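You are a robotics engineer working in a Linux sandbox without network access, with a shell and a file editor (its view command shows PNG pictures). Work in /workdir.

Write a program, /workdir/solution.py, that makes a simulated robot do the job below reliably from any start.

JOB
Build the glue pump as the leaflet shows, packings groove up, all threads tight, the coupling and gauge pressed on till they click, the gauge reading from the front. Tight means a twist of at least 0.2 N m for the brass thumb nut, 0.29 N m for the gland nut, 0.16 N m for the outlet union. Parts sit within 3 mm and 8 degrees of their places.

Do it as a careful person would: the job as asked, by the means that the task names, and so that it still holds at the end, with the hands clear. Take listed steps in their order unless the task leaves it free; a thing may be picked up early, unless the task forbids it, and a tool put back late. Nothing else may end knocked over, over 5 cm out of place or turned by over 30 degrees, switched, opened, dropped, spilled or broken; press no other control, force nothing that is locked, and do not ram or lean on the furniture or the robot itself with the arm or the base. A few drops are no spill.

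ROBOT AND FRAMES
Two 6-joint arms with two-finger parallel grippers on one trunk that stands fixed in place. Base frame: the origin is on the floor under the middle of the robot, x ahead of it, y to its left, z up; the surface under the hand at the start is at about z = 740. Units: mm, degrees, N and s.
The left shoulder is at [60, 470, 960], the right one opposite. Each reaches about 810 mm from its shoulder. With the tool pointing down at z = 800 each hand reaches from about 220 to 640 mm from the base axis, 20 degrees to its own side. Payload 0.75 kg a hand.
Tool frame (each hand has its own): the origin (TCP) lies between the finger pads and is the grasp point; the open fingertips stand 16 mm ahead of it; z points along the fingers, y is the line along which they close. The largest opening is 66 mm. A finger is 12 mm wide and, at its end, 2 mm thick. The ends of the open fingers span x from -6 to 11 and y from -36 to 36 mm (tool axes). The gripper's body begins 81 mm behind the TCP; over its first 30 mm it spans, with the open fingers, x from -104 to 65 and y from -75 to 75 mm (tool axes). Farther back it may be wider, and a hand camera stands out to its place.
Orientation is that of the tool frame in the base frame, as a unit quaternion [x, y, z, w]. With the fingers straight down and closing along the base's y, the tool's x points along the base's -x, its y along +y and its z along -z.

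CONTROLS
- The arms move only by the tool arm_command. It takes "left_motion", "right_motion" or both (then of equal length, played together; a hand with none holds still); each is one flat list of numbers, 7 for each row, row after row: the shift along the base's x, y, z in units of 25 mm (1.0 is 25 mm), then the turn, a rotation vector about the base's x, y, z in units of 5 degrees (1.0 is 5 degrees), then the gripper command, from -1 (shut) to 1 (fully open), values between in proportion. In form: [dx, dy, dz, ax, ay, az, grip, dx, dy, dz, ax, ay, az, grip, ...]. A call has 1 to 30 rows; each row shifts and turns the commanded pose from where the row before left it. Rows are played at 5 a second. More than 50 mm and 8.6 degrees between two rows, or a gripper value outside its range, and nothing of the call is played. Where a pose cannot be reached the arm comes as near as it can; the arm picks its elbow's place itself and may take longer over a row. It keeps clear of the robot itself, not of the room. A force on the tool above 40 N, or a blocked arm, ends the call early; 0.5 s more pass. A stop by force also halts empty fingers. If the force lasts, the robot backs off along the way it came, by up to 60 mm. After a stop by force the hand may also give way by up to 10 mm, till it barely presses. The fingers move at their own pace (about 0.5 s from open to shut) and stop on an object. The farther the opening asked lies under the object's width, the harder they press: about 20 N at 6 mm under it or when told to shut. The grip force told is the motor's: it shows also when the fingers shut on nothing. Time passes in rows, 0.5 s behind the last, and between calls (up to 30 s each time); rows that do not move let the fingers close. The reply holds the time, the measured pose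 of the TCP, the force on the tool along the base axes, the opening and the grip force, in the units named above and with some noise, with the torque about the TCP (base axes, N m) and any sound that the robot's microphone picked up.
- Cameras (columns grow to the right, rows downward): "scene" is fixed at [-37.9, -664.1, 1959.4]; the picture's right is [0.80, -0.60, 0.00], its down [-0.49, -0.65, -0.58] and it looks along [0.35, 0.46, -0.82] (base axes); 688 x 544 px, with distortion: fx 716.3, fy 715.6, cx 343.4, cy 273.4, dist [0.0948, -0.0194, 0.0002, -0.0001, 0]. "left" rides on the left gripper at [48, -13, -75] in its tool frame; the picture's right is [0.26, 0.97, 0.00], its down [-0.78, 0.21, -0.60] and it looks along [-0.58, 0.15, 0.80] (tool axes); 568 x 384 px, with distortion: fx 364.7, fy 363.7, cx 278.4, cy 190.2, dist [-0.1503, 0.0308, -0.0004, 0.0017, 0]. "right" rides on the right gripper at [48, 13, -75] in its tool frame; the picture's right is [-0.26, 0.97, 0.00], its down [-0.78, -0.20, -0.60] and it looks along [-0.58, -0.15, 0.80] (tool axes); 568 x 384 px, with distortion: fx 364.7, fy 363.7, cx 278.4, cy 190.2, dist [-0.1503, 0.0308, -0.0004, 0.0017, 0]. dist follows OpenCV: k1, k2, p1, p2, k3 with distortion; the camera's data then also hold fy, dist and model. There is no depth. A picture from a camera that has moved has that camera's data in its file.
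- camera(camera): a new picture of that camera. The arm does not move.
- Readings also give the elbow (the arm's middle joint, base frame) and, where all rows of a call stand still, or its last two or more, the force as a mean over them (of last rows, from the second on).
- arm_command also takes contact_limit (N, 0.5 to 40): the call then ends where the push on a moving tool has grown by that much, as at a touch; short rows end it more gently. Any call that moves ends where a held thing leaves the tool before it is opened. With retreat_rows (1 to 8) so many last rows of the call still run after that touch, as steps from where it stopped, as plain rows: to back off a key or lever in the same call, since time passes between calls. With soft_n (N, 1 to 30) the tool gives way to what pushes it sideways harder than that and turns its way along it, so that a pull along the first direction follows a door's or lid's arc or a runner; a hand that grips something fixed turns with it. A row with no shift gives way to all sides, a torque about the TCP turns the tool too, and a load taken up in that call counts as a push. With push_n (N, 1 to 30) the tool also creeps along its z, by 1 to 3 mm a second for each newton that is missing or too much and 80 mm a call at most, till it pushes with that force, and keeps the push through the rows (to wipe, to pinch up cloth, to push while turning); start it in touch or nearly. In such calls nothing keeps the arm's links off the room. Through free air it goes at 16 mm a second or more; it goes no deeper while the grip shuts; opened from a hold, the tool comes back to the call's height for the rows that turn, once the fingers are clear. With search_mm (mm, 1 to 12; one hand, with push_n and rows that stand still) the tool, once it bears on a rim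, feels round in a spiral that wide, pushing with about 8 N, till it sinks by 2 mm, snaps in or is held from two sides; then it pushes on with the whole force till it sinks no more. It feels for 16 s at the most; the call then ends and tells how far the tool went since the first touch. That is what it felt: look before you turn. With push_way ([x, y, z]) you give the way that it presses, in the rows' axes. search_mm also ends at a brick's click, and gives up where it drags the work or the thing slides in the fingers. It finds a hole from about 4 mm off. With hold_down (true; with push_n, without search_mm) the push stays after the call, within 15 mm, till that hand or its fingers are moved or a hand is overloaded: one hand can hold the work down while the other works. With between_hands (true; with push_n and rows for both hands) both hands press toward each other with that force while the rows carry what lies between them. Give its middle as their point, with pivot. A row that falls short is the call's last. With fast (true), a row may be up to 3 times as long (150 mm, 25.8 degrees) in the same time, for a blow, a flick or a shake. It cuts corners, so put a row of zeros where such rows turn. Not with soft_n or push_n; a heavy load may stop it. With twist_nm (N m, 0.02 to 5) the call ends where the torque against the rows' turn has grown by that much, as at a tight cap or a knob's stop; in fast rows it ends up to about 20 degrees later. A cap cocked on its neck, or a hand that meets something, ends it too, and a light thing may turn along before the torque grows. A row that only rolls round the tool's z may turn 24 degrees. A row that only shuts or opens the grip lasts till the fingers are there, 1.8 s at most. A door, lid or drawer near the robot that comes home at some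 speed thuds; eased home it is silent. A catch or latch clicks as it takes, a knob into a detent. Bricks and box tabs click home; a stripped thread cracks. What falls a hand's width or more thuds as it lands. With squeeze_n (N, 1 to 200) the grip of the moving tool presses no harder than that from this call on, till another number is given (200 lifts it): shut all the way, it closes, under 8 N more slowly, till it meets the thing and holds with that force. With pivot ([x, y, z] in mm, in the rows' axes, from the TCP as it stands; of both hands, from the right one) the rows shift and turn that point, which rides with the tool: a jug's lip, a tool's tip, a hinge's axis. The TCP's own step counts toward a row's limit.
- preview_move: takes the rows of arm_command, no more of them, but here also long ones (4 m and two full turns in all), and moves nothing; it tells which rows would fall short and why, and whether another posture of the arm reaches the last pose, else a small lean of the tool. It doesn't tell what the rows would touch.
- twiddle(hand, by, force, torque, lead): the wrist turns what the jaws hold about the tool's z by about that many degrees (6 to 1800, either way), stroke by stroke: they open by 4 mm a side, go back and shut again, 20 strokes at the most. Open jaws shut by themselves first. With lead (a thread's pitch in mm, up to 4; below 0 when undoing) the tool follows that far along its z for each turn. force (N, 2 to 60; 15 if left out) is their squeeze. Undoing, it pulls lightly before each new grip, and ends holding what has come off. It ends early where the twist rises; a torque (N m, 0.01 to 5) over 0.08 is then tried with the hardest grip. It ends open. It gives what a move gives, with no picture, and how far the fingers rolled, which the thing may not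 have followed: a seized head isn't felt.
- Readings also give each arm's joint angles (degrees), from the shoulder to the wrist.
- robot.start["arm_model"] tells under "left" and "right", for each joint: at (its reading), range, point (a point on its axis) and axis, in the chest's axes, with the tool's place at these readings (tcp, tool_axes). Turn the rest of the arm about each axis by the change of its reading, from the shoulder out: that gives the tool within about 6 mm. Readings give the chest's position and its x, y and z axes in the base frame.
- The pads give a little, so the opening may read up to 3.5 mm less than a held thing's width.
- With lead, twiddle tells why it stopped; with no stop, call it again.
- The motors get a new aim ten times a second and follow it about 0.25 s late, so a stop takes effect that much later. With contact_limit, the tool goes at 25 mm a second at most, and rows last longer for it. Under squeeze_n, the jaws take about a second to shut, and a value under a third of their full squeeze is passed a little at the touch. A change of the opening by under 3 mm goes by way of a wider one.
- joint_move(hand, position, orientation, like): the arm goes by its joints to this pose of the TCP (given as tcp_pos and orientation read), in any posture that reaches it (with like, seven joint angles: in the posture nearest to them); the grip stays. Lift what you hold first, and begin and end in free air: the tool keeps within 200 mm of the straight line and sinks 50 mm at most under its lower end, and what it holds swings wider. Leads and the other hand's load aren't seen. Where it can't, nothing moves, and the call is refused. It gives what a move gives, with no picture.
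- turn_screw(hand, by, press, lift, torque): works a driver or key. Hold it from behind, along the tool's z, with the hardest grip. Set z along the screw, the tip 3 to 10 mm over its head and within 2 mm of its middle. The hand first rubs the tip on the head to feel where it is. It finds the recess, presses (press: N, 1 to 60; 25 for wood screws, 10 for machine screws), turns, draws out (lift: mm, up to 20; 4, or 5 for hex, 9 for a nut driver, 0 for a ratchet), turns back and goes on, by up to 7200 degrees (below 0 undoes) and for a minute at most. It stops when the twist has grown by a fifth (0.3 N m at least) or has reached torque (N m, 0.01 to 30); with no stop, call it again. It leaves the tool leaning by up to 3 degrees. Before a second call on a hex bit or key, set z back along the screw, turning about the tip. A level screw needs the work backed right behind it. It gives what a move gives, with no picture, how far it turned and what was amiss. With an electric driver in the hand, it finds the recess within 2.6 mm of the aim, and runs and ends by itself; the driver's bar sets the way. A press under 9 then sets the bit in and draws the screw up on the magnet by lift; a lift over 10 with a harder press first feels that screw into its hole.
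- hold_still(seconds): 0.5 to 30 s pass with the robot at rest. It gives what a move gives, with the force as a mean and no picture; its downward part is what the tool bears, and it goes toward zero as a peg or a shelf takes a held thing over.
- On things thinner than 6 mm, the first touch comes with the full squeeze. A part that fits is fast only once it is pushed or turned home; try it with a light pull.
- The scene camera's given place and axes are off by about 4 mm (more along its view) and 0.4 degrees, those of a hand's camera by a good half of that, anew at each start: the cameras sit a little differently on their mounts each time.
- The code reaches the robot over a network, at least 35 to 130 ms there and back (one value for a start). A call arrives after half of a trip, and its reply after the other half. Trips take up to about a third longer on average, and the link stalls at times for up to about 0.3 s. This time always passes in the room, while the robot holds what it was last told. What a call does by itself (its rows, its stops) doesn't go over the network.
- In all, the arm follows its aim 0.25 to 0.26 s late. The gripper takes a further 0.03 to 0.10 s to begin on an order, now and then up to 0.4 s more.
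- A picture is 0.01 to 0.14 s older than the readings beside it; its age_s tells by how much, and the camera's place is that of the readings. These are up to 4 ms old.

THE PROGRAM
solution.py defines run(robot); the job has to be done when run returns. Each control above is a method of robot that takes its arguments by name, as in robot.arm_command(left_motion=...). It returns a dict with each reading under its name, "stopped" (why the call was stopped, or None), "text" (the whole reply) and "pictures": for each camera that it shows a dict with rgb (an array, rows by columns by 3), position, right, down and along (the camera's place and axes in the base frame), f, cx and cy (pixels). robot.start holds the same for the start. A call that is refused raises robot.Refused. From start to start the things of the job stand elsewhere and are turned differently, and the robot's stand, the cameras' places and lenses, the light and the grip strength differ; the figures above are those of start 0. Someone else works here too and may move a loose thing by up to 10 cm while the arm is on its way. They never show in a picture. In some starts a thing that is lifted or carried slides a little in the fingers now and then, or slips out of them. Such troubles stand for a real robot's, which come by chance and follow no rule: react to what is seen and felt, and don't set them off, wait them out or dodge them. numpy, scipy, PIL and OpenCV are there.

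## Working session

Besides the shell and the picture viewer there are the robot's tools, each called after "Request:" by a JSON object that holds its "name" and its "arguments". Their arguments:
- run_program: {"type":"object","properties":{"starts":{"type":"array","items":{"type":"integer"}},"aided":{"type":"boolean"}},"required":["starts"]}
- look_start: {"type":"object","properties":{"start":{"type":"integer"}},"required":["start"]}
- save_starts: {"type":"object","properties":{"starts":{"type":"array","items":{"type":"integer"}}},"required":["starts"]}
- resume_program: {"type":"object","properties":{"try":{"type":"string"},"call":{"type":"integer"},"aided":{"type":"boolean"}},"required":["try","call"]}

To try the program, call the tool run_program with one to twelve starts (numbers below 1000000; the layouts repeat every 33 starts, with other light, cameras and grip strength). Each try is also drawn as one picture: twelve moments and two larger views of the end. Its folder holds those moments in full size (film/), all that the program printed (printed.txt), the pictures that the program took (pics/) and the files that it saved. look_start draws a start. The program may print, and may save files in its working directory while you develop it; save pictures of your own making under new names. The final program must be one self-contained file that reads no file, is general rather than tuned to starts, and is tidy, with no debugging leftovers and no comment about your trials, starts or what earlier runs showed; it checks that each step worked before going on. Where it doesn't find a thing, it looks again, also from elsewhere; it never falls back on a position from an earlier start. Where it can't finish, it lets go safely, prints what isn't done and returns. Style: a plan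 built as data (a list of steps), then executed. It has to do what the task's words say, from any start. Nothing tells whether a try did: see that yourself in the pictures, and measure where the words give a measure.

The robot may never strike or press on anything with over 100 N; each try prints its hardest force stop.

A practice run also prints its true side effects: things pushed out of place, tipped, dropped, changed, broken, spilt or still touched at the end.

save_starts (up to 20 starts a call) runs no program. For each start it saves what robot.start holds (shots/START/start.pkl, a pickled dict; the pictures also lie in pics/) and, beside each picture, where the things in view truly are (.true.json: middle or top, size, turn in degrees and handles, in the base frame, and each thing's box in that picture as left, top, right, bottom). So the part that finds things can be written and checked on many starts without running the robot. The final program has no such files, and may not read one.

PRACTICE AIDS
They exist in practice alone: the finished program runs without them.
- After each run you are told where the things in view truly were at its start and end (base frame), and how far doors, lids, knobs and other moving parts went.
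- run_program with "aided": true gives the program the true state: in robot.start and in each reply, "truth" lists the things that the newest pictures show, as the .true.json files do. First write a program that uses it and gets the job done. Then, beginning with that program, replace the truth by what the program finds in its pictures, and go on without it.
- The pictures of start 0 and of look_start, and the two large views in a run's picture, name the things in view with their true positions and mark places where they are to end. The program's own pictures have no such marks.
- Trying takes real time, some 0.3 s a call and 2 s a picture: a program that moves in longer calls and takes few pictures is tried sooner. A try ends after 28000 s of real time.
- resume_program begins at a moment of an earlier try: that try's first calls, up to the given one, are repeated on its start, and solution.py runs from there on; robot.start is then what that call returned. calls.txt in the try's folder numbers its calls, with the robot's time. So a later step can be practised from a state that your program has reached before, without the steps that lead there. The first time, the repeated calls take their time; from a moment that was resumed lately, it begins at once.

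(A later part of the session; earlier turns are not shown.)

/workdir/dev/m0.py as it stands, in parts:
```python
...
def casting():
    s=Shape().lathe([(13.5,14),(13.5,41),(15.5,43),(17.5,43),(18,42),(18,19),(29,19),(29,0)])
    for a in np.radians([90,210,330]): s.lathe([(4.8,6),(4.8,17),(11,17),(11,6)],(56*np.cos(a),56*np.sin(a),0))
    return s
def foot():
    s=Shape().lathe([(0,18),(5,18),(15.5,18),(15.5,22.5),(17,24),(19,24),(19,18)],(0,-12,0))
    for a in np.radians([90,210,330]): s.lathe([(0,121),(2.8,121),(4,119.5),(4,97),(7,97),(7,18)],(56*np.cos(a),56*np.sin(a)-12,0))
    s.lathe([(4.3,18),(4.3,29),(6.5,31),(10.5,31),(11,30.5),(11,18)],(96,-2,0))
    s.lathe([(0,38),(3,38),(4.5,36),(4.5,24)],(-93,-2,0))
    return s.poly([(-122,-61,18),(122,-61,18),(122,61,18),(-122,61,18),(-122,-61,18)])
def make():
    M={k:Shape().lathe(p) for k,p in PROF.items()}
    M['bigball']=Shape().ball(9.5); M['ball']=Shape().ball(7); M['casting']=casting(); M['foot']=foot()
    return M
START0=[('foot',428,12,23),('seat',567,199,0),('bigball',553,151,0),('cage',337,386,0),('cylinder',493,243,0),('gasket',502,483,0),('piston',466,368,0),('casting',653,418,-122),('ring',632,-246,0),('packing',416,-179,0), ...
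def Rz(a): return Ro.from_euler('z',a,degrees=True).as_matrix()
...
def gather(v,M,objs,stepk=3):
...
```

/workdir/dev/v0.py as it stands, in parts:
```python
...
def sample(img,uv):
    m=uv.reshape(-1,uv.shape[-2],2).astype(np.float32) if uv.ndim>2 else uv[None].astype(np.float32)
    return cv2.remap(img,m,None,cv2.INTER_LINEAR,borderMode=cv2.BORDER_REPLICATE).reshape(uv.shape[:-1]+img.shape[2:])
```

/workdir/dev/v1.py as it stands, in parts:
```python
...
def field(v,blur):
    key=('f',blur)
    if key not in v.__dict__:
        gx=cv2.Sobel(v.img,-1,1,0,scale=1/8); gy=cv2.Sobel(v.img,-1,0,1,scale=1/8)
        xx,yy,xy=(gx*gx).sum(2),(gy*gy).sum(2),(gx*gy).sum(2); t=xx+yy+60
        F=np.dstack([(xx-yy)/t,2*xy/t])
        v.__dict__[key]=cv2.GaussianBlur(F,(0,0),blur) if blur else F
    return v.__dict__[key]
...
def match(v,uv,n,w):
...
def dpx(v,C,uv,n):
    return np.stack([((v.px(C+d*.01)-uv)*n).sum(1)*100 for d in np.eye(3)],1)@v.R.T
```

View /workdir/tmp/a.jpg

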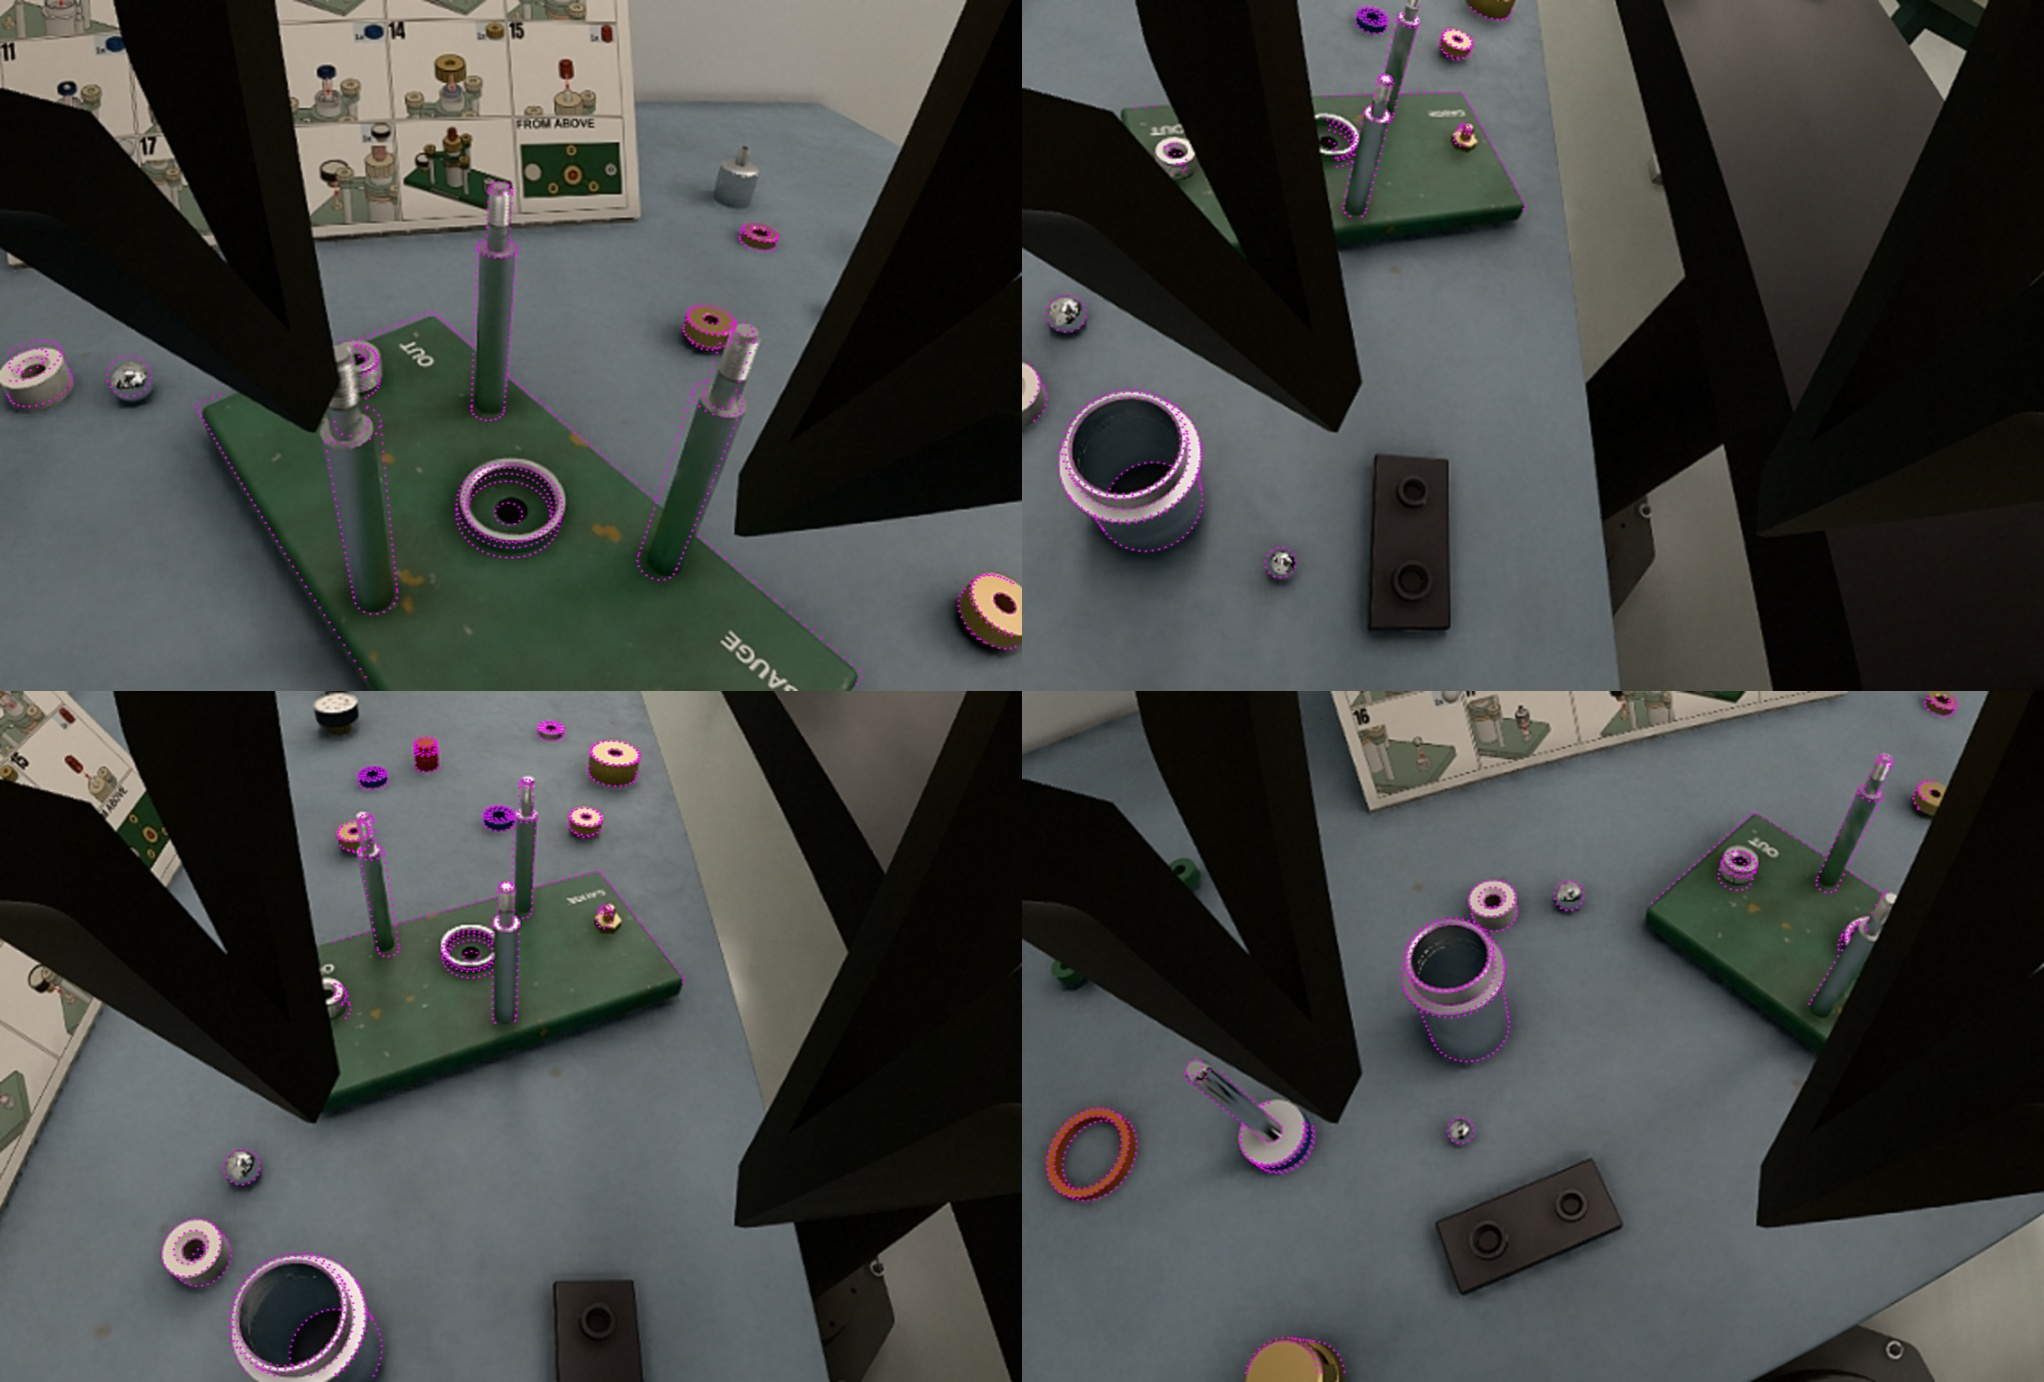

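```bash
cd /workdir; sed -i 's/\[(4.8,6),(4.8,17),(11,17),(11,6)\]/[(4.8,6),(4.8,17),(13,17),(13,6)]/; s/(0,-12,0))/(0,-10,0))/; s/56\*np.sin(a)-12/56*np.sin(a)-10/; s/(4,97),(7,97),(7,18)/(4,97),(6.5,97),(6.5,18)/' dev/m0.py; cat > tmp/ba.py <<'E'
import sys; sys.path.insert(0,'dev')
from m0 import *; from sheet import sheet
import scipy.sparse as sp, scipy.sparse.linalg as sl
M=make(); V=pickle.load(open('tmp/V.pkl','rb'))
O=[list(o) for o in START0]+[['gauge',572,-345,0],['union',706,-252,0]]
def score(o,blur=1.5):
    t=0
    for v in V:
        if np.linalg.norm(v.o-[o[1],o[2],750])>330: continue
        G=gather(v,M,[o],5)
        if G: n=G[0]['n']; t+=(sample(field(v,blur),G[0]['uv'])*np.c_[n[:,0]**2-n[:,1]**2,2*n[:,0]*n[:,1]]).sum()
    return t
for j in (-1,-2):
    for st,n in ((4,4),(1.5,2)): O[j]=max(([O[j][0],O[j][1]+a*st,O[j][2]+b*st,0] for a in range(-n,n+1) for b in range(-n,n+1)),key=score)
    print(O[j])
O[7]=max((['casting',653,418,a] for a in range(-180,-60,2)),key=score); print(O[7])
O0=[list(o) for o in O]
M0=make()
for it,w in enumerate((5,5,4,4,3,3,2.5,2,2,1.5,1.5,1.5,1.2,1.2)):
    idx={}; rows=[];cols=[];vals=[];D=[];W=[];n0=0
    def add(key,r,val):
        rows.append(r);cols.append(np.full(len(r),idx.setdefault(key,len(idx))));vals.append(val)
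    for a,v in enumerate(V):
        for g in gather(v,M,O):
            d,wt=match(v,g['uv'],g['n'],w); J=dpx(v,g['C'],g['uv'],g['n']); wt=wt/(1+(d/(w/3))**2); r=n0+np.arange(len(d)); n0+=len(d)
            D.append(d);W.append(wt); name,x,y,yaw=O[g['j']]; R=Rz(yaw); S=M[name]
            Jr=-np.cross(g['P']-v.o,J)
            for k in range(3): add(('v',a,k),r,-J[:,k]); add(('v',a,3+k),r,Jr[:,k])
            Pl=(g['P']-[x,y,740])@R; Jl=J@R
            for k in range(2): add(('o',g['j'],k),r,J[:,k])
            if name in('foot','casting'): add(('o',g['j'],2),r,np.cross(Pl,Jl)[:,2]*np.pi/180)
            if it<1: continue
            for i in np.unique(g['I']):
                m=g['I']==i
                if i<1000 or 2000<=i<3000:
                    c=(S.rings[i] if i<1000 else S.walls[i-2000])[:2]; e=Pl[m,:2]-c; e/=np.linalg.norm(e,axis=1)[:,None]
                    add(('g',name,i,0),r[m],(Jl[m,:2]*e).sum(1))
                    if i<1000: add(('g',name,i,1),r[m],Jl[m,2])
                    if name in('foot','casting') and (name=='foot' or np.abs(c).max()>5):
                        c0=tuple((M0[name].rings[i] if i<1000 else M0[name].walls[i-2000])[:2].round(2))
                        for k in range(2): add(('c',name,c0,k),r[m],Jl[m,k])
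                elif i<2000:
                    k=1-(i%2); add(('l',name,i,k),r[m],Jl[m,k]); add(('l',name,i,2),r[m],Jl[m,2])
    J=sp.csr_matrix((np.concatenate(vals),(np.concatenate(rows),np.concatenate(cols))),shape=(n0,len(idx))); D=np.concatenate(D);W=np.concatenate(W)
    H=(J.T@sp.diags(W)@J).toarray(); b=J.T@(W*D)
    for key,i in idx.items():
        if key[0]=='v': H[i,i]+=.3 if key[2]<3 else 10000
        elif key[0]=='o': p=60 if key[1]<18 and key[2]<2 else 1; H[i,i]+=p; b[i]+=p*(O0[key[1]][1+key[2]]-O[key[1]][1+key[2]])*(p>1)
        elif key[0]=='g':
            H[i,i]+=5
            if key[2]<1000:
                z0=M0[key[1]].rings[key[2],2+key[3]]; pin=key[3]==1 and key[1] not in('gauge','union') and z0 in(0,M0[key[1]].rings[:,3].max())
                if pin: H[i,i]+=1000; b[i]+=1000*(z0-M[key[1]].rings[key[2],3])
        else: H[i,i]+=2
    x=np.linalg.solve(H,b)
    for key,i in idx.items():
        if key[0]=='v' and key[2]==0:
            v=V[key[1]]; v.o=v.o+[x[idx['v',key[1],k]] for k in range(3)]; v.R=Ro.from_rotvec([x[idx['v',key[1],3+k]] for k in range(3)]).as_matrix()@v.R
        elif key[0]=='o': O[key[1]][1+key[2]]+=x[i]
        elif key[0]=='g':
            S=M[key[1]]
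            if key[2]<1000: S.rings[key[2],2+key[3]]+=x[i]
            else: S.walls[key[2]-2000,2]+=x[i]
        elif key[0]=='c':
            for nm in('rings','walls','segs'):
                m=np.abs(getattr(M0[key[1]],nm)[:,:2]-key[2]).max(1)<.1; getattr(M[key[1]],nm)[m,key[3]]+=x[i]
        elif key[0]=='l': M[key[1]].lines[key[2]-1000,[key[3],key[3]+3]]+=x[i]
    for name,S in M.items():
        if name in('ball','bigball'): continue
        for i,g in enumerate(M0[name].rings):
            for o in(2,4):
                m=np.abs(M0[name].segs[:,[0,1,o,o+1]]-g[:4]).max(1)<1e-3; S.segs[m,o:o+2]=S.rings[i,2:4]-0.3*g[4:6]
    print(it,n0,np.sqrt((W*D*D).sum()/W.sum()).round(3),W.mean().round(3))
sd=1/np.sqrt(np.diag(H))
for name,S in M.items():
    print(name,' '.join(('[%.1f,%.1f] '%tuple(g[:2]) if name in('foot','casting') and (i==0 or abs(g[0]-S.rings[i-1,0])>1) else '')+'(%.1f,%.1f)%s'%(g[2],g[3],'?' if ('g',name,i,0) not in idx or sd[idx['g',name,i,0]]>.15 else '') for i,g in enumerate(S.rings)),'walls',S.walls[:,2])
print(M['foot'].lines); print(np.array([np.array(o[1:])-p[1:] for o,p in zip(O,O0)]).T, O[-2:])
for v in V:
    for k in [k for k in v.__dict__ if isinstance(k,tuple)]: del v.__dict__[k]
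pickle.dump((V,M,O),open('tmp/BA.pkl','wb'))
E
time python3 tmp/ba.py
```

```text
['union', 699.5, -265.5, 0]
['gauge', 576.0, -345.0, 0]
['casting', 653, 418, -122]
0 56778 1.049 0.601
1 58739 1.025 0.61
2 58594 0.761 0.63
3 58697 0.705 0.656
4 58427 0.554 0.632
5 57785 0.533 0.644
6 57674 0.467 0.623
7 57547 0.408 0.589
8 57492 0.403 0.592
9 57462 0.342 0.542
10 57473 0.34 0.544
11 57460 0.338 0.547
12 57406 0.295 0.503
13 57454 0.294 0.504
nut (4.8,-0.0)? (4.3,15.0) (13.4,15.0) (13.4,14.9) (13.6,5.5) (8.7,4.4)? (8.1,0.0) walls [13.86  8.61]
packing (7.0,0.0) (6.4,7.9) (8.4,8.1) (9.0,5.5) (12.4,4.7) (11.1,8.1) (13.0,7.9) (12.5,0.0) walls [12.98]
gland (7.7,16.0) (6.7,22.0) (22.8,22.0) (22.8,22.0) (22.8,0.0) walls [23.3]
coupling (9.9,25.0) (10.0,24.5) (9.9,21.4) (9.9,21.4) (9.7,21.2) (11.0,17.4) (11.0,17.4) (10.5,0.0) walls [ 9.99 10.32 10.88]
gauge (19.5,29.8) (19.5,29.9) (21.5,15.0) (11.0,13.9)? (11.5,0.6) walls [21.56 11.46]
ring (5.5,-0.0)? (6.3,7.7) (6.3,8.0) (13.0,8.0) (13.0,8.0) (11.9,0.0) walls [13.]
union (2.4,30.0)? (1.7,45.8)? (1.7,45.8)? (1.7,45.8)? (4.0,31.3)? (14.7,29.1) (14.8,0.1) walls [ 3.93 15.29]
seat (6.2,-0.0) (5.8,13.0) (8.8,16.0) (14.9,16.0) (14.7,0.0) walls [14.85]
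cage (17.2,34.0) (18.4,31.9) (18.5,-0.0) walls [18.37]
cylinder (20.0,0.0) (19.7,74.4) (20.5,76.0) (20.5,76.0) (21.9,62.1) (26.9,61.3) (26.9,61.3) (23.7,60.0)? (23.9,0.0) walls [20.41 26.84 23.92]
gasket (23.4,0.0) (22.6,8.0) (27.4,8.0) (27.1,0.0) walls [27.16]
piston (4.0,101.0) (4.4,98.9) (5.9,16.1) (19.1,16.1) (19.1,16.1) (16.6,10.0) (18.7,3.8) (16.9,-0.0) walls [ 5.93 18.4  17.9  18.41]
bigball  walls []
ball  walls []
casting [0.0,0.0] (13.3,12.8)? (13.5,41.3) (14.9,43.0) (17.9,43.0) (18.0,42.7) (18.0,20.1) (28.6,18.1) (27.8,0.0) (4.5,5.8)? (3.9,17.7)? (12.7,17.6) (12.3,7.1)? [-50.0,-28.2] (3.0,4.9)? (4.9,17.0) (11.2,17.1) (12.4,4.8)? [49.1,-27.5] (5.2,5.7)? (4.7,17.2) (12.1,17.5)? (13.1,6.1)? walls [18.26 27.99 12.32 11.36 12.02]
foot [-0.2,-12.4] (5.8,21.2) (17.0,19.3)? (17.0,26.5) (17.0,26.5) (17.0,26.5) (16.8,18.8)? (2.9,121.0) (2.9,121.0) (3.9,97.2) (6.5,96.8) (6.6,20.2) [-50.2,-42.7] (2.9,121.0) (2.2,120.7)? (4.2,94.2)? (6.5,96.9) (6.5,20.2) [50.4,-42.9] (2.8,121.0) (3.8,119.5) (3.9,94.1)? (6.4,96.7) (6.5,20.1) [97.1,-4.0] (1.7,17.1)? (4.3,31.4) (4.3,31.4) (10.9,33.8) (10.9,33.8) (11.3,22.7) [-95.1,-2.9] (0.0,35.9)? (2.7,38.0)? (5.9,25.2)? walls [17.45  3.95  6.49  2.29  6.41  3.83  6.37 11.15  5.82]
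[[-122.    -62.14   17.34  122.    -62.14   17.34]
 [ 121.89  -61.     17.75  121.89   61.     17.75]
 [ 122.     57.47   18.05 -122.     57.47   18.05]
 [-121.79   61.     17.82 -121.79  -61.     17.82]]
[[-0.   -0.32  0.17 -0.02  0.35 -0.03 -0.01 -0.15 -0.02 -0.19  0.02 -0.09  0.04 -0.03 -0.07  0.05  0.16  0.14  4.74 -1.63]
 [ 0.    0.09 -0.24  0.19 -0.08  0.02 -0.09  0.11 -0.23  0.32  0.   -0.17 -0.04 -0.04 -0.01 -0.01 -0.11  0.28 -0.04  0.74]
 [-0.09  0.    0.    0.    0.    0.    0.   -1.04  0.    0.    0.    0.    0.    0.    0.    0.    0.    0.    0.    0.  ]] [['gauge', np.float64(580.7440578154249), np.float64(-345.0425510736096), 0], ['union', np.float64(697.8661176346086), np.float64(-264.76372388087714), 0]]
real	0m20.322s
user	0m19.646s
sys	0m0.743s
```

```bash
cd /workdir; ls; ls dev tmp runs; wc -l dev/*.py; cat dev/ex.py dev/kin.py dev/geo.py
```

```text
dev
pics
runs
shots
solution.py
start0
tmp
dev:
__pycache__
ex.py
geo.py
kin.py
m0.py
sheet.py
v0.py
v1.py

runs:
002_start1
004_start0
005_start0
006_start0
007_start0
008_start0
009_start0
010_start0
011_start0
012_start0

tmp:
BA.pkl
V.pkl
a.jpg
a.png
an.py
b.jpg
ba.py
cal1.py
geo.py
sc0.jpg
sc12.jpg
sc18.jpg
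sc24.jpg
sc30.jpg
sc6.jpg
warp.py
   41 dev/ex.py
   14 dev/geo.py
   25 dev/kin.py
   52 dev/m0.py
   16 dev/sheet.py
   20 dev/v0.py
   80 dev/v1.py
  248 total
import numpy as np, cv2, pickle, time, os, sys
from scipy.spatial.transform import Rotation as Ro
np.set_printoptions(suppress=True,precision=2,linewidth=160)
DOWN=np.diag([-1.,1,-1])
SH={'left':np.array([60,470,960.]),'right':np.array([60,-470,960.])}
def rot(ax,a): return Ro.from_euler(ax,a,degrees=True).as_matrix()
def ori(h,p,tilt=0,roll=0):
    d=np.array(p[:2])-SH[h][:2]; az=np.degrees(np.arctan2(d[1],d[0]))
    return rot('z',az)@rot('y',-tilt)@rot('z',roll)@DOWN
class Ex:
    def __init__(s,robot):
        s.robot=robot; s.r=robot.start; s.g={'left':1,'right':1}; s.log=[]
        for h in s.g: s.g[h]=1 if s.r[h+'_opening']>64 else -1
    def pose(s,h):
        r=s.r; return np.array(r[h+'_tcp_pos']),Ro.from_quat(r[h+'_orientation']).as_matrix()
    def rel(s,h,d,w=(0,0,0),n=None,g=None,still=0,quiet=False,**kw):
        d=np.array(d,float); w=np.array(w,float)
        if g is not None: s.g[h]=g
        n=n or int(max(1,np.ceil(np.linalg.norm(d)/35),np.ceil(np.linalg.norm(w)/8)))
        rows=[*(d/n/25),*(w/n/5),s.g[h]]*n+[0,0,0,0,0,0,s.g[h]]*still
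        p0,R0=s.pose(h)
        s.r=r=s.robot.arm_command(**{h+'_motion':[float(x) for x in rows]},**kw)
        p1,R1=s.pose(h)
        if not quiet: print(h,'t',r['clock'],'ask',d,w,'got',p1-p0,Ro.from_matrix(R1@R0.T).as_rotvec(degrees=True),'at',p1,'F',r[h+'_contact_force'],'op',r[h+'_opening'],r[h+'_finger_force'],r['stopped'])
        return r
    def goto(s,h,p,R,**kw):
        p0,R0=s.pose(h); d=np.array(p)-p0; w=Ro.from_matrix(R@R0.T).as_rotvec(degrees=True)
        return s.rel(h,d,w,**kw)
    def cam(s,h,tag=''):
        c=s.robot.camera(camera=h)['pictures'][h]
        s.log.append(dict(tag=tag,hand=h,pic=c,r={k:v for k,v in s.r.items() if k not in('pictures','arm_model')}))
        return c
    def save(s): pickle.dump(s.log,open('log.pkl','wb'))
class Ex2(Ex):
    def __init__(s,robot):
        super().__init__(robot); s.c={h:(s.pose(h)[0],DOWN) for h in s.g}
    def goto(s,h,p,R,**kw):
        p0,R0=s.c[h]; p=np.array(p,float); s.c[h]=(p,R)
        r=s.rel(h,p-p0,Ro.from_matrix(R@R0.T).as_rotvec(degrees=True),**kw)
        if r['stopped']: s.c[h]=s.pose(h)
        return r
import numpy as np
from scipy.spatial.transform import Rotation as Ro
J6=[0,1,3,4,5,6]
def rodr(a,t):
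    K=np.array([[0,-a[2],a[1]],[a[2],0,-a[0]],[-a[1],a[0],0]])
    return np.eye(3)+np.sin(t)*K+(1-np.cos(t))*K@K
class Kin:
    def __init__(s,m,chest=(0,0,960)):
        s.q0=np.array(m['at'])[J6]; s.pt=np.array(m['point'])[J6]+chest; s.ax=np.array(m['axis'])[J6]; s.ax/=np.linalg.norm(s.ax,axis=1)[:,None]
        s.p=np.array(m['tcp'])+chest; u,_,v=np.linalg.svd(np.array(m['tool_axes']).T); s.R=u@v
    def fk(s,q):
        R=np.eye(3);t=np.zeros(3);A=[];P=[]
        for a,p,d in zip(s.ax,s.pt,np.radians(np.array(q)-s.q0)):
            A.append(R@a);P.append(R@p+t)
            Q=rodr(a,d); t=R@(p-Q@p)+t; R=R@Q
        p=R@s.p+t; A=np.array(A)
        J=np.vstack([np.cross(A,p-np.array(P)).T,A.T])
        return p,R@s.R,J
    def ik(s,p,R,q):
        q=np.array(q,float)
        for i in range(30):
            p1,R1,J=s.fk(q); e=np.r_[p-p1,Ro.from_matrix(R@R1.T).as_rotvec()]
            d=np.degrees(np.linalg.solve(J,e)); q+=d*min(1,15/np.abs(d).max())
            if np.abs(d).max()<1e-4: break
        return q
import numpy as np, cv2, pickle
def K(p): return np.array([[p['f'],0,p['cx']],[0,p.get('fy',p['f']),p['cy']],[0,0,1.]])
def Rm(p): return np.array([p['right'],p['down'],p['along']],float).T
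def rays(p,uv):
    uv=np.array(uv,float).reshape(-1,1,2)
    n=cv2.undistortPointsIter(uv,K(p),np.array(p['dist'],float),None,None,(3,30,1e-8)).reshape(-1,2)
    return np.c_[n,np.ones(len(n))]@Rm(p).T
def onz(p,uv,z):
    r=rays(p,uv); o=np.array(p['position'],float)
    return o+r*((z-o[2])/r[:,2])[:,None]
def proj(p,X):
    c=(np.array(X,float).reshape(-1,3)-p['position'])@Rm(p)
    return cv2.projectPoints(c,np.zeros(3),np.zeros(3),K(p),np.array(p['dist'],float))[0].reshape(-1,2)
def start(s): return pickle.load(open(f'/workdir/shots/{s}/start.pkl','rb'))
```

```bash
cd /workdir; cat dev/v0.py dev/v1.py dev/m0.py dev/sheet.py
```

```text
import numpy as np, cv2, pickle
from scipy.spatial.transform import Rotation as Ro
np.set_printoptions(suppress=True,precision=2,linewidth=170)
class View:
    def __init__(s,pic):
        s.rgb=pic['rgb']; s.f=np.array([pic['f'],pic.get('fy',pic['f'])]); s.c=np.array([pic['cx'],pic['cy']]); s.k=np.array(pic['dist'],float)
        u,_,v=np.linalg.svd(np.array([pic['right'],pic['down'],pic['along']],float).T); s.R=u@v; s.o=np.array(pic['position'],float)
        s.img=cv2.GaussianBlur(s.rgb.astype(np.float32),(0,0),0.6)
    def px(s,C):
        x,y=C[...,0]/C[...,2],C[...,1]/C[...,2]; r=x*x+y*y; k=s.k; g=1+r*(k[0]+r*(k[1]+r*k[4]))
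        return np.stack([x*g+2*k[2]*x*y+k[3]*(r+2*x*x),y*g+k[2]*(r+2*y*y)+2*k[3]*x*y],-1)*s.f+s.c
    def project(s,X): return s.px((np.asarray(X,float)-s.o)@s.R)
    def rays(s,uv):
        uv=np.asarray(uv,float); n=(uv-s.c)/s.f
        for i in range(12): n=n+(uv-s.px(np.concatenate([n,np.ones_like(n[...,:1])],-1)))/s.f
        d=np.concatenate([n,np.ones_like(n[...,:1])],-1)@s.R.T
        return d/np.linalg.norm(d,axis=-1,keepdims=True)
def sample(img,uv):
    m=uv.reshape(-1,uv.shape[-2],2).astype(np.float32) if uv.ndim>2 else uv[None].astype(np.float32)
    return cv2.remap(img,m,None,cv2.INTER_LINEAR,borderMode=cv2.BORDER_REPLICATE).reshape(uv.shape[:-1]+img.shape[2:])
from v0 import *
class Shape:
    """segs: cx,cy,r0,z0,r1,z1 ; rings: cx,cy,r,z,nr,nz ; walls: cx,cy,r,z0,z1 ; lines: p,q ; balls: c,r"""
    def __init__(s):
        s.segs=np.zeros((0,6)); s.rings=np.zeros((0,6)); s.walls=np.zeros((0,5)); s.lines=np.zeros((0,6)); s.balls=np.zeros((0,4))
    def lathe(s,prof,at=(0,0,0),skip=()):
        p=np.array(prof,float)+[0,at[2]]; c=np.tile(at[:2],(len(p),1))
        d=np.diff(p,axis=0); n=np.c_[-d[:,1],d[:,0]]/np.linalg.norm(d,axis=1)[:,None]
        m=np.vstack([n[:1],n[:-1]+n[1:],n[-1:]]); m/=np.linalg.norm(m,axis=1)[:,None]
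        s.segs=np.vstack([s.segs,np.c_[c[1:],p[:-1],p[1:]]])
        keep=[i for i in range(len(p)) if p[i,0]>0 and i not in skip and i-len(p) not in skip]
        s.rings=np.vstack([s.rings,np.c_[c,p,m][keep]])
        w=(d[:,1]<-2.5)&(np.abs(d[:,0])<0.01)
        s.walls=np.vstack([s.walls,np.c_[c[1:],p[1:,0],p[1:,1],p[:-1,1]][w]])
        return s
    def ball(s,r,at=(0,0,0)):
        a=np.linspace(0,np.pi,9); s.lathe(np.c_[r*np.sin(a),r+r*np.cos(a)]*[.98,1],at,range(9))
        s.balls=np.vstack([s.balls,[at[0],at[1],at[2]+r,r]]); return s
    def poly(s,pts):
        p=np.array(pts,float); s.lines=np.vstack([s.lines,np.c_[p[:-1],p[1:]]]); return s
    def cast(s,P,D):
        g=s.segs; x=P[:,:1]-g[:,0]; y=P[:,1:2]-g[:,1]; z=P[:,2:]; dx,dy,dz=D[:,:1],D[:,1:2],D[:,2:]
        h=g[:,5]-g[:,3]; flat=np.abs(h)<1e-6; k=(g[:,4]-g[:,2])/np.where(flat,1,h)
        a=g[:,2]+k*(z-g[:,3]); b=k*dz
        A=dx*dx+dy*dy-b*b; B=x*dx+y*dy-a*b; C=x*x+y*y-a*a; disc=B*B-A*C
        root=np.sqrt(np.maximum(disc,0)); A=np.where(np.abs(A)<1e-9,1e-9,A)
        best=np.full(x.shape,np.inf)
        for t in ((-B-root)/A,(-B+root)/A):
            zz=z+t*dz; ok=(disc>0)&~flat&(t>0)&((zz-g[:,3])*(zz-g[:,5])<=0)
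            best=np.minimum(best,np.where(ok,t,np.inf))
        t=(g[:,3]-z)/np.where(np.abs(dz)<1e-9,1e-9,dz); r=np.hypot(x+t*dx,y+t*dy)
        best=np.minimum(best,np.where(flat&(t>0)&((r-g[:,2])*(r-g[:,4])<=0),t,np.inf))
        return best.min(1),best.argmin(1)
    def outline(s,eye,step):
        P=[];T=[];N=[];I=[]
        for i,(cx,cy,r,z,nr,nz) in enumerate(s.rings):
            n=max(8,int(2*np.pi*r/step)); a=(np.arange(n)+.5)*2*np.pi/n; c,sn,o=np.cos(a),np.sin(a),np.ones(n)
            P.append(np.c_[cx+r*c,cy+r*sn,z*o]);T.append(np.c_[-sn,c,0*o]);N.append(np.c_[nr*c,nr*sn,nz*o]);I.append(o*i)
        L=[(l[:3],l[3:],np.array([0,0,1.]),1000+i) for i,l in enumerate(s.lines)]
        for i,(cx,cy,r,z0,z1) in enumerate(s.walls):
            d=np.hypot(eye[0]-cx,eye[1]-cy)
            if d<r*1.3: continue
            for sg in (-1,1):
                a=np.arctan2(eye[1]-cy,eye[0]-cx)+sg*np.arccos(r/d); n=np.array([np.cos(a),np.sin(a),0])
                L.append((np.array([cx,cy,z0])+r*n,np.array([cx,cy,z1])+r*n,n,2000+i))
        for p,q,nn,i in L:
            l=np.linalg.norm(q-p); n=max(1,int(l/step/1.5)); t=(np.arange(n)+.5)[:,None]/n
            P.append(p+t*(q-p));T.append(np.tile((q-p)/l,(n,1)));N.append(np.tile(nn,(n,1)));I.append(np.full(n,i))
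        for i,b in enumerate(s.balls):
            w=eye-b[:3]; d=np.linalg.norm(w); w/=d; u=np.cross(w,[.6,.8,0]); u/=np.linalg.norm(u); v=np.cross(w,u); r=b[3]
            n=max(12,int(2*np.pi*r/step)); a=np.arange(n)[:,None]*2*np.pi/n; e=np.cos(a)*u+np.sin(a)*v; nn=e*np.sqrt(1-r*r/d/d)+w*r/d
            P.append(b[:3]+r*nn);T.append(np.cross(w,e));N.append(nn);I.append(np.full(n,3000+i))
        P,T,N,I=map(np.concatenate,(P,T,N,I))
        D=eye-P; D/=np.linalg.norm(D,axis=1)[:,None]
        ok=np.isinf(s.cast(P+0.12*N,D)[0])
        return P[ok],T[ok],I[ok].astype(int),N[ok]
def field(v,blur):
    key=('f',blur)
    if key not in v.__dict__:
        gx=cv2.Sobel(v.img,-1,1,0,scale=1/8); gy=cv2.Sobel(v.img,-1,0,1,scale=1/8)
        xx,yy,xy=(gx*gx).sum(2),(gy*gy).sum(2),(gx*gy).sum(2); t=xx+yy+60
        F=np.dstack([(xx-yy)/t,2*xy/t])
        v.__dict__[key]=cv2.GaussianBlur(F,(0,0),blur) if blur else F
    return v.__dict__[key]
def image_edges(v,P,T):
    C=(P-v.o)@v.R; uv=v.px(C); t=v.px(C+0.1*T@v.R)-uv; t/=np.linalg.norm(t,axis=1)[:,None]+1e-9
    H,W=v.rgb.shape[:2]
    ok=(C[:,2]>20)&(np.abs(C[:,0])<1.1*C[:,2])&(np.abs(C[:,1])<.8*C[:,2])&(uv[:,0]>3)&(uv[:,0]<W-4)&(uv[:,1]>3)&(uv[:,1]<H-4)
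    return C,uv,np.c_[-t[:,1],t[:,0]],ok
def match(v,uv,n,w):
    o=np.arange(-w-1.5,w+1.51,.5); t=np.c_[n[:,1],-n[:,0]]
    pts=uv[:,None]+o[None,:,None]*n[:,None]
    pr=sum(sample(v.img,pts+k*t[:,None]) for k in(-1,0,1))/3
    g=np.linalg.norm(pr[:,2:]-pr[:,:-2],axis=2); o=o[1:-1]
    a,b,c=g[:,:-2],g[:,1:-1],g[:,2:]; o=o[1:-1]
    sc=np.where((b>=a)&(b>c),np.sqrt(b)*np.exp(-.5*(o/(.7*w))**2),0); j=sc.argmax(1); i=np.arange(len(j))
    a,b,c=a[i,j],b[i,j],c[i,j]
    return o[j]+.25*(a-c)/np.minimum(a-2*b+c,-1e-6)*(sc[i,j]>0),np.where(sc[i,j]>0,b*b/(b*b+100),0)
def dpx(v,C,uv,n):
    return np.stack([((v.px(C+d*.01)-uv)*n).sum(1)*100 for d in np.eye(3)],1)@v.R.T
from v1 import *
PROF={
'nut':[(4.3,0),(4.3,15),(12.7,15),(13.5,14.2),(13.5,5.5),(8.5,5),(8.5,0)],
'packing':[(6.4,0),(6.4,8),(8.6,8),(8.7,5),(10.9,5),(11,8),(13,8),(13,0)],
'gland':[(6.6,16),(6.6,22),(22.2,22),(23,21.2),(23,0)],
'coupling':[(0,25),(9.3,25),(10.2,24.2),(10.2,21),(8.3,20.9),(8.3,17.5),(10,17.4),(11,16.5),(11,0)],
'gauge':[(0,31),(19,31),(21,30.5),(21,14),(11,13.9),(11,0)],
'ring':[(6.4,0),(6.4,7),(7.6,8),(12.4,8),(13,7.4),(13,0)],
'union':[(2.4,30),(2.4,46),(3.7,46),(4,44),(4,32),(14,29),(14,0)],
'seat':[(5.7,0),(5.7,13),(8.75,16),(15,16),(15,0)],
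'cage':[(0,34),(17,34),(18.5,32.5),(18.5,0)],
'cylinder':[(20,0),(20,74.5),(21.5,76),(22.7,76),(22.7,63),(27,63),(27,59),(24,58.9),(24,0)],
'gasket':[(22.7,0),(22.7,8),(27.5,8),(27.5,0)],
'piston':[(0,101),(4,101),(6,98),(6,15),(18.5,15),(19,14),(19,11),(19,3),(19,0)],
}
def casting():
    s=Shape().lathe([(13.5,14),(13.5,41),(15.5,43),(17.5,43),(18,42),(18,19),(29,19),(29,0)])
    for a in np.radians([90,210,330]): s.lathe([(4.8,6),(4.8,17),(13,17),(13,6)],(56*np.cos(a),56*np.sin(a),0))
    return s
def foot():
    s=Shape().lathe([(0,18),(5,18),(15.5,18),(15.5,22.5),(17,24),(19,24),(19,18)],(0,-10,0))
    for a in np.radians([90,210,330]): s.lathe([(0,121),(2.8,121),(4,119.5),(4,97),(6.5,97),(6.5,18)],(56*np.cos(a),56*np.sin(a)-10,0))
    s.lathe([(4.3,18),(4.3,29),(6.5,31),(10.5,31),(11,30.5),(11,18)],(96,-2,0))
    s.lathe([(0,38),(3,38),(4.5,36),(4.5,24)],(-93,-2,0))
    return s.poly([(-122,-61,18),(122,-61,18),(122,61,18),(-122,61,18),(-122,-61,18)])
def make():
    M={k:Shape().lathe(p) for k,p in PROF.items()}
    M['bigball']=Shape().ball(9.5); M['ball']=Shape().ball(7); M['casting']=casting(); M['foot']=foot()
    return M
START0=[('foot',428,12,23),('seat',567,199,0),('bigball',553,151,0),('cage',337,386,0),('cylinder',493,243,0),('gasket',502,483,0),('piston',466,368,0),('casting',653,418,-122),('ring',632,-246,0),('packing',416,-179,0),('packing',364,-339,0),('packing',533,-244,0),('ball',429,270,0),('nut',533,-144,0),('nut',343,-168,0),('nut',601,-442,0),('gland',308,-265,0),('coupling',485,-272,0)]
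def Rz(a): return Ro.from_euler('z',a,degrees=True).as_matrix()
def fingermask(v):
    d=(cv2.GaussianBlur(v.rgb,(0,0),1.5).max(2)<48).astype(np.uint8)
    d=cv2.morphologyEx(d,cv2.MORPH_OPEN,np.ones((7,7),np.uint8))
    n,lab=cv2.connectedComponents(d); keep=np.unique(np.r_[lab[-1],lab[150:,0],lab[150:,-1]]); keep=keep[keep>0]
    return cv2.dilate(np.isin(lab,keep).astype(np.uint8),np.ones((11,11),np.uint8))
def gather(v,M,objs,stepk=3):
    out=[]
    for j,(name,x,y,yaw) in enumerate(objs):
        R=Rz(yaw); p=np.array([x,y,740.]); c=(p-v.o)@v.R
        if name!='foot' and (c[2]<30 or abs(c[0])>c[2]+40 or abs(c[1])>.65*c[2]+60): continue
        P,T,I,N=M[name].outline((v.o-p)@R,stepk*np.linalg.norm(c)/365)
        P=P@R.T+p; T=T@R.T; C,uv,n,ok=image_edges(v,P,T)
        if not hasattr(v,'mask'): v.mask=fingermask(v)
        ok[ok]=v.mask[uv[ok,1].astype(int),uv[ok,0].astype(int)]==0
        if ok.sum()>5: out.append(dict(j=j,P=P[ok],T=T[ok],I=I[ok],C=C[ok],uv=uv[ok],n=n[ok],N=(N@R.T)[ok]))
    return out
def cat(G,k): return np.concatenate([g[k] for g in G])
def draw(v,uv,sc=2,flip=True):
    im=cv2.resize(np.ascontiguousarray(v.rgb[:,:,::-1]),None,fx=sc,fy=sc,interpolation=cv2.INTER_CUBIC)
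    for p in uv: cv2.circle(im,tuple(((p+.5)*sc*16-8).astype(int).tolist()),10,(255,0,255),-1,cv2.LINE_AA,4)
    return im[::-1,::-1] if flip else im
import sys,pickle,cv2,numpy as np
def sheet(ims,cols,out,scale=1,tags=None):
    L=[]
    for i,im in enumerate(ims):
        im=cv2.resize(np.ascontiguousarray(im),None,fx=scale,fy=scale,interpolation=cv2.INTER_CUBIC if scale>1 else cv2.INTER_AREA)
        if tags: cv2.putText(im,str(tags[i]),(4,16),0,0.55,(0,255,255),1)
        L.append(im)
    H=max(i.shape[0] for i in L);W=max(i.shape[1] for i in L)
    L=[cv2.copyMakeBorder(i,0,H-i.shape[0],0,W-i.shape[1],0) for i in L]
    while len(L)%cols: L.append(L[0]*0)
    cv2.imwrite(out,np.vstack([np.hstack(L[i:i+cols]) for i in range(0,len(L),cols)]))
if __name__=='__main__':
    log=pickle.load(open(sys.argv[1]+'/log.pkl','rb'))
    idx=eval(sys.argv[2]); cols=int(sys.argv[3]); sc=float(sys.argv[4])
    idx=[i for i in idx if i<len(log)]
    sheet([log[i]['pic']['rgb'][::-1,::-1,::-1] if log[i]['hand']!='scene' else log[i]['pic']['rgb'][:,:,::-1] for i in idx],cols,'/workdir/tmp/a.jpg',sc,[f"{i} {log[i]['tag']}" for i in idx])
```

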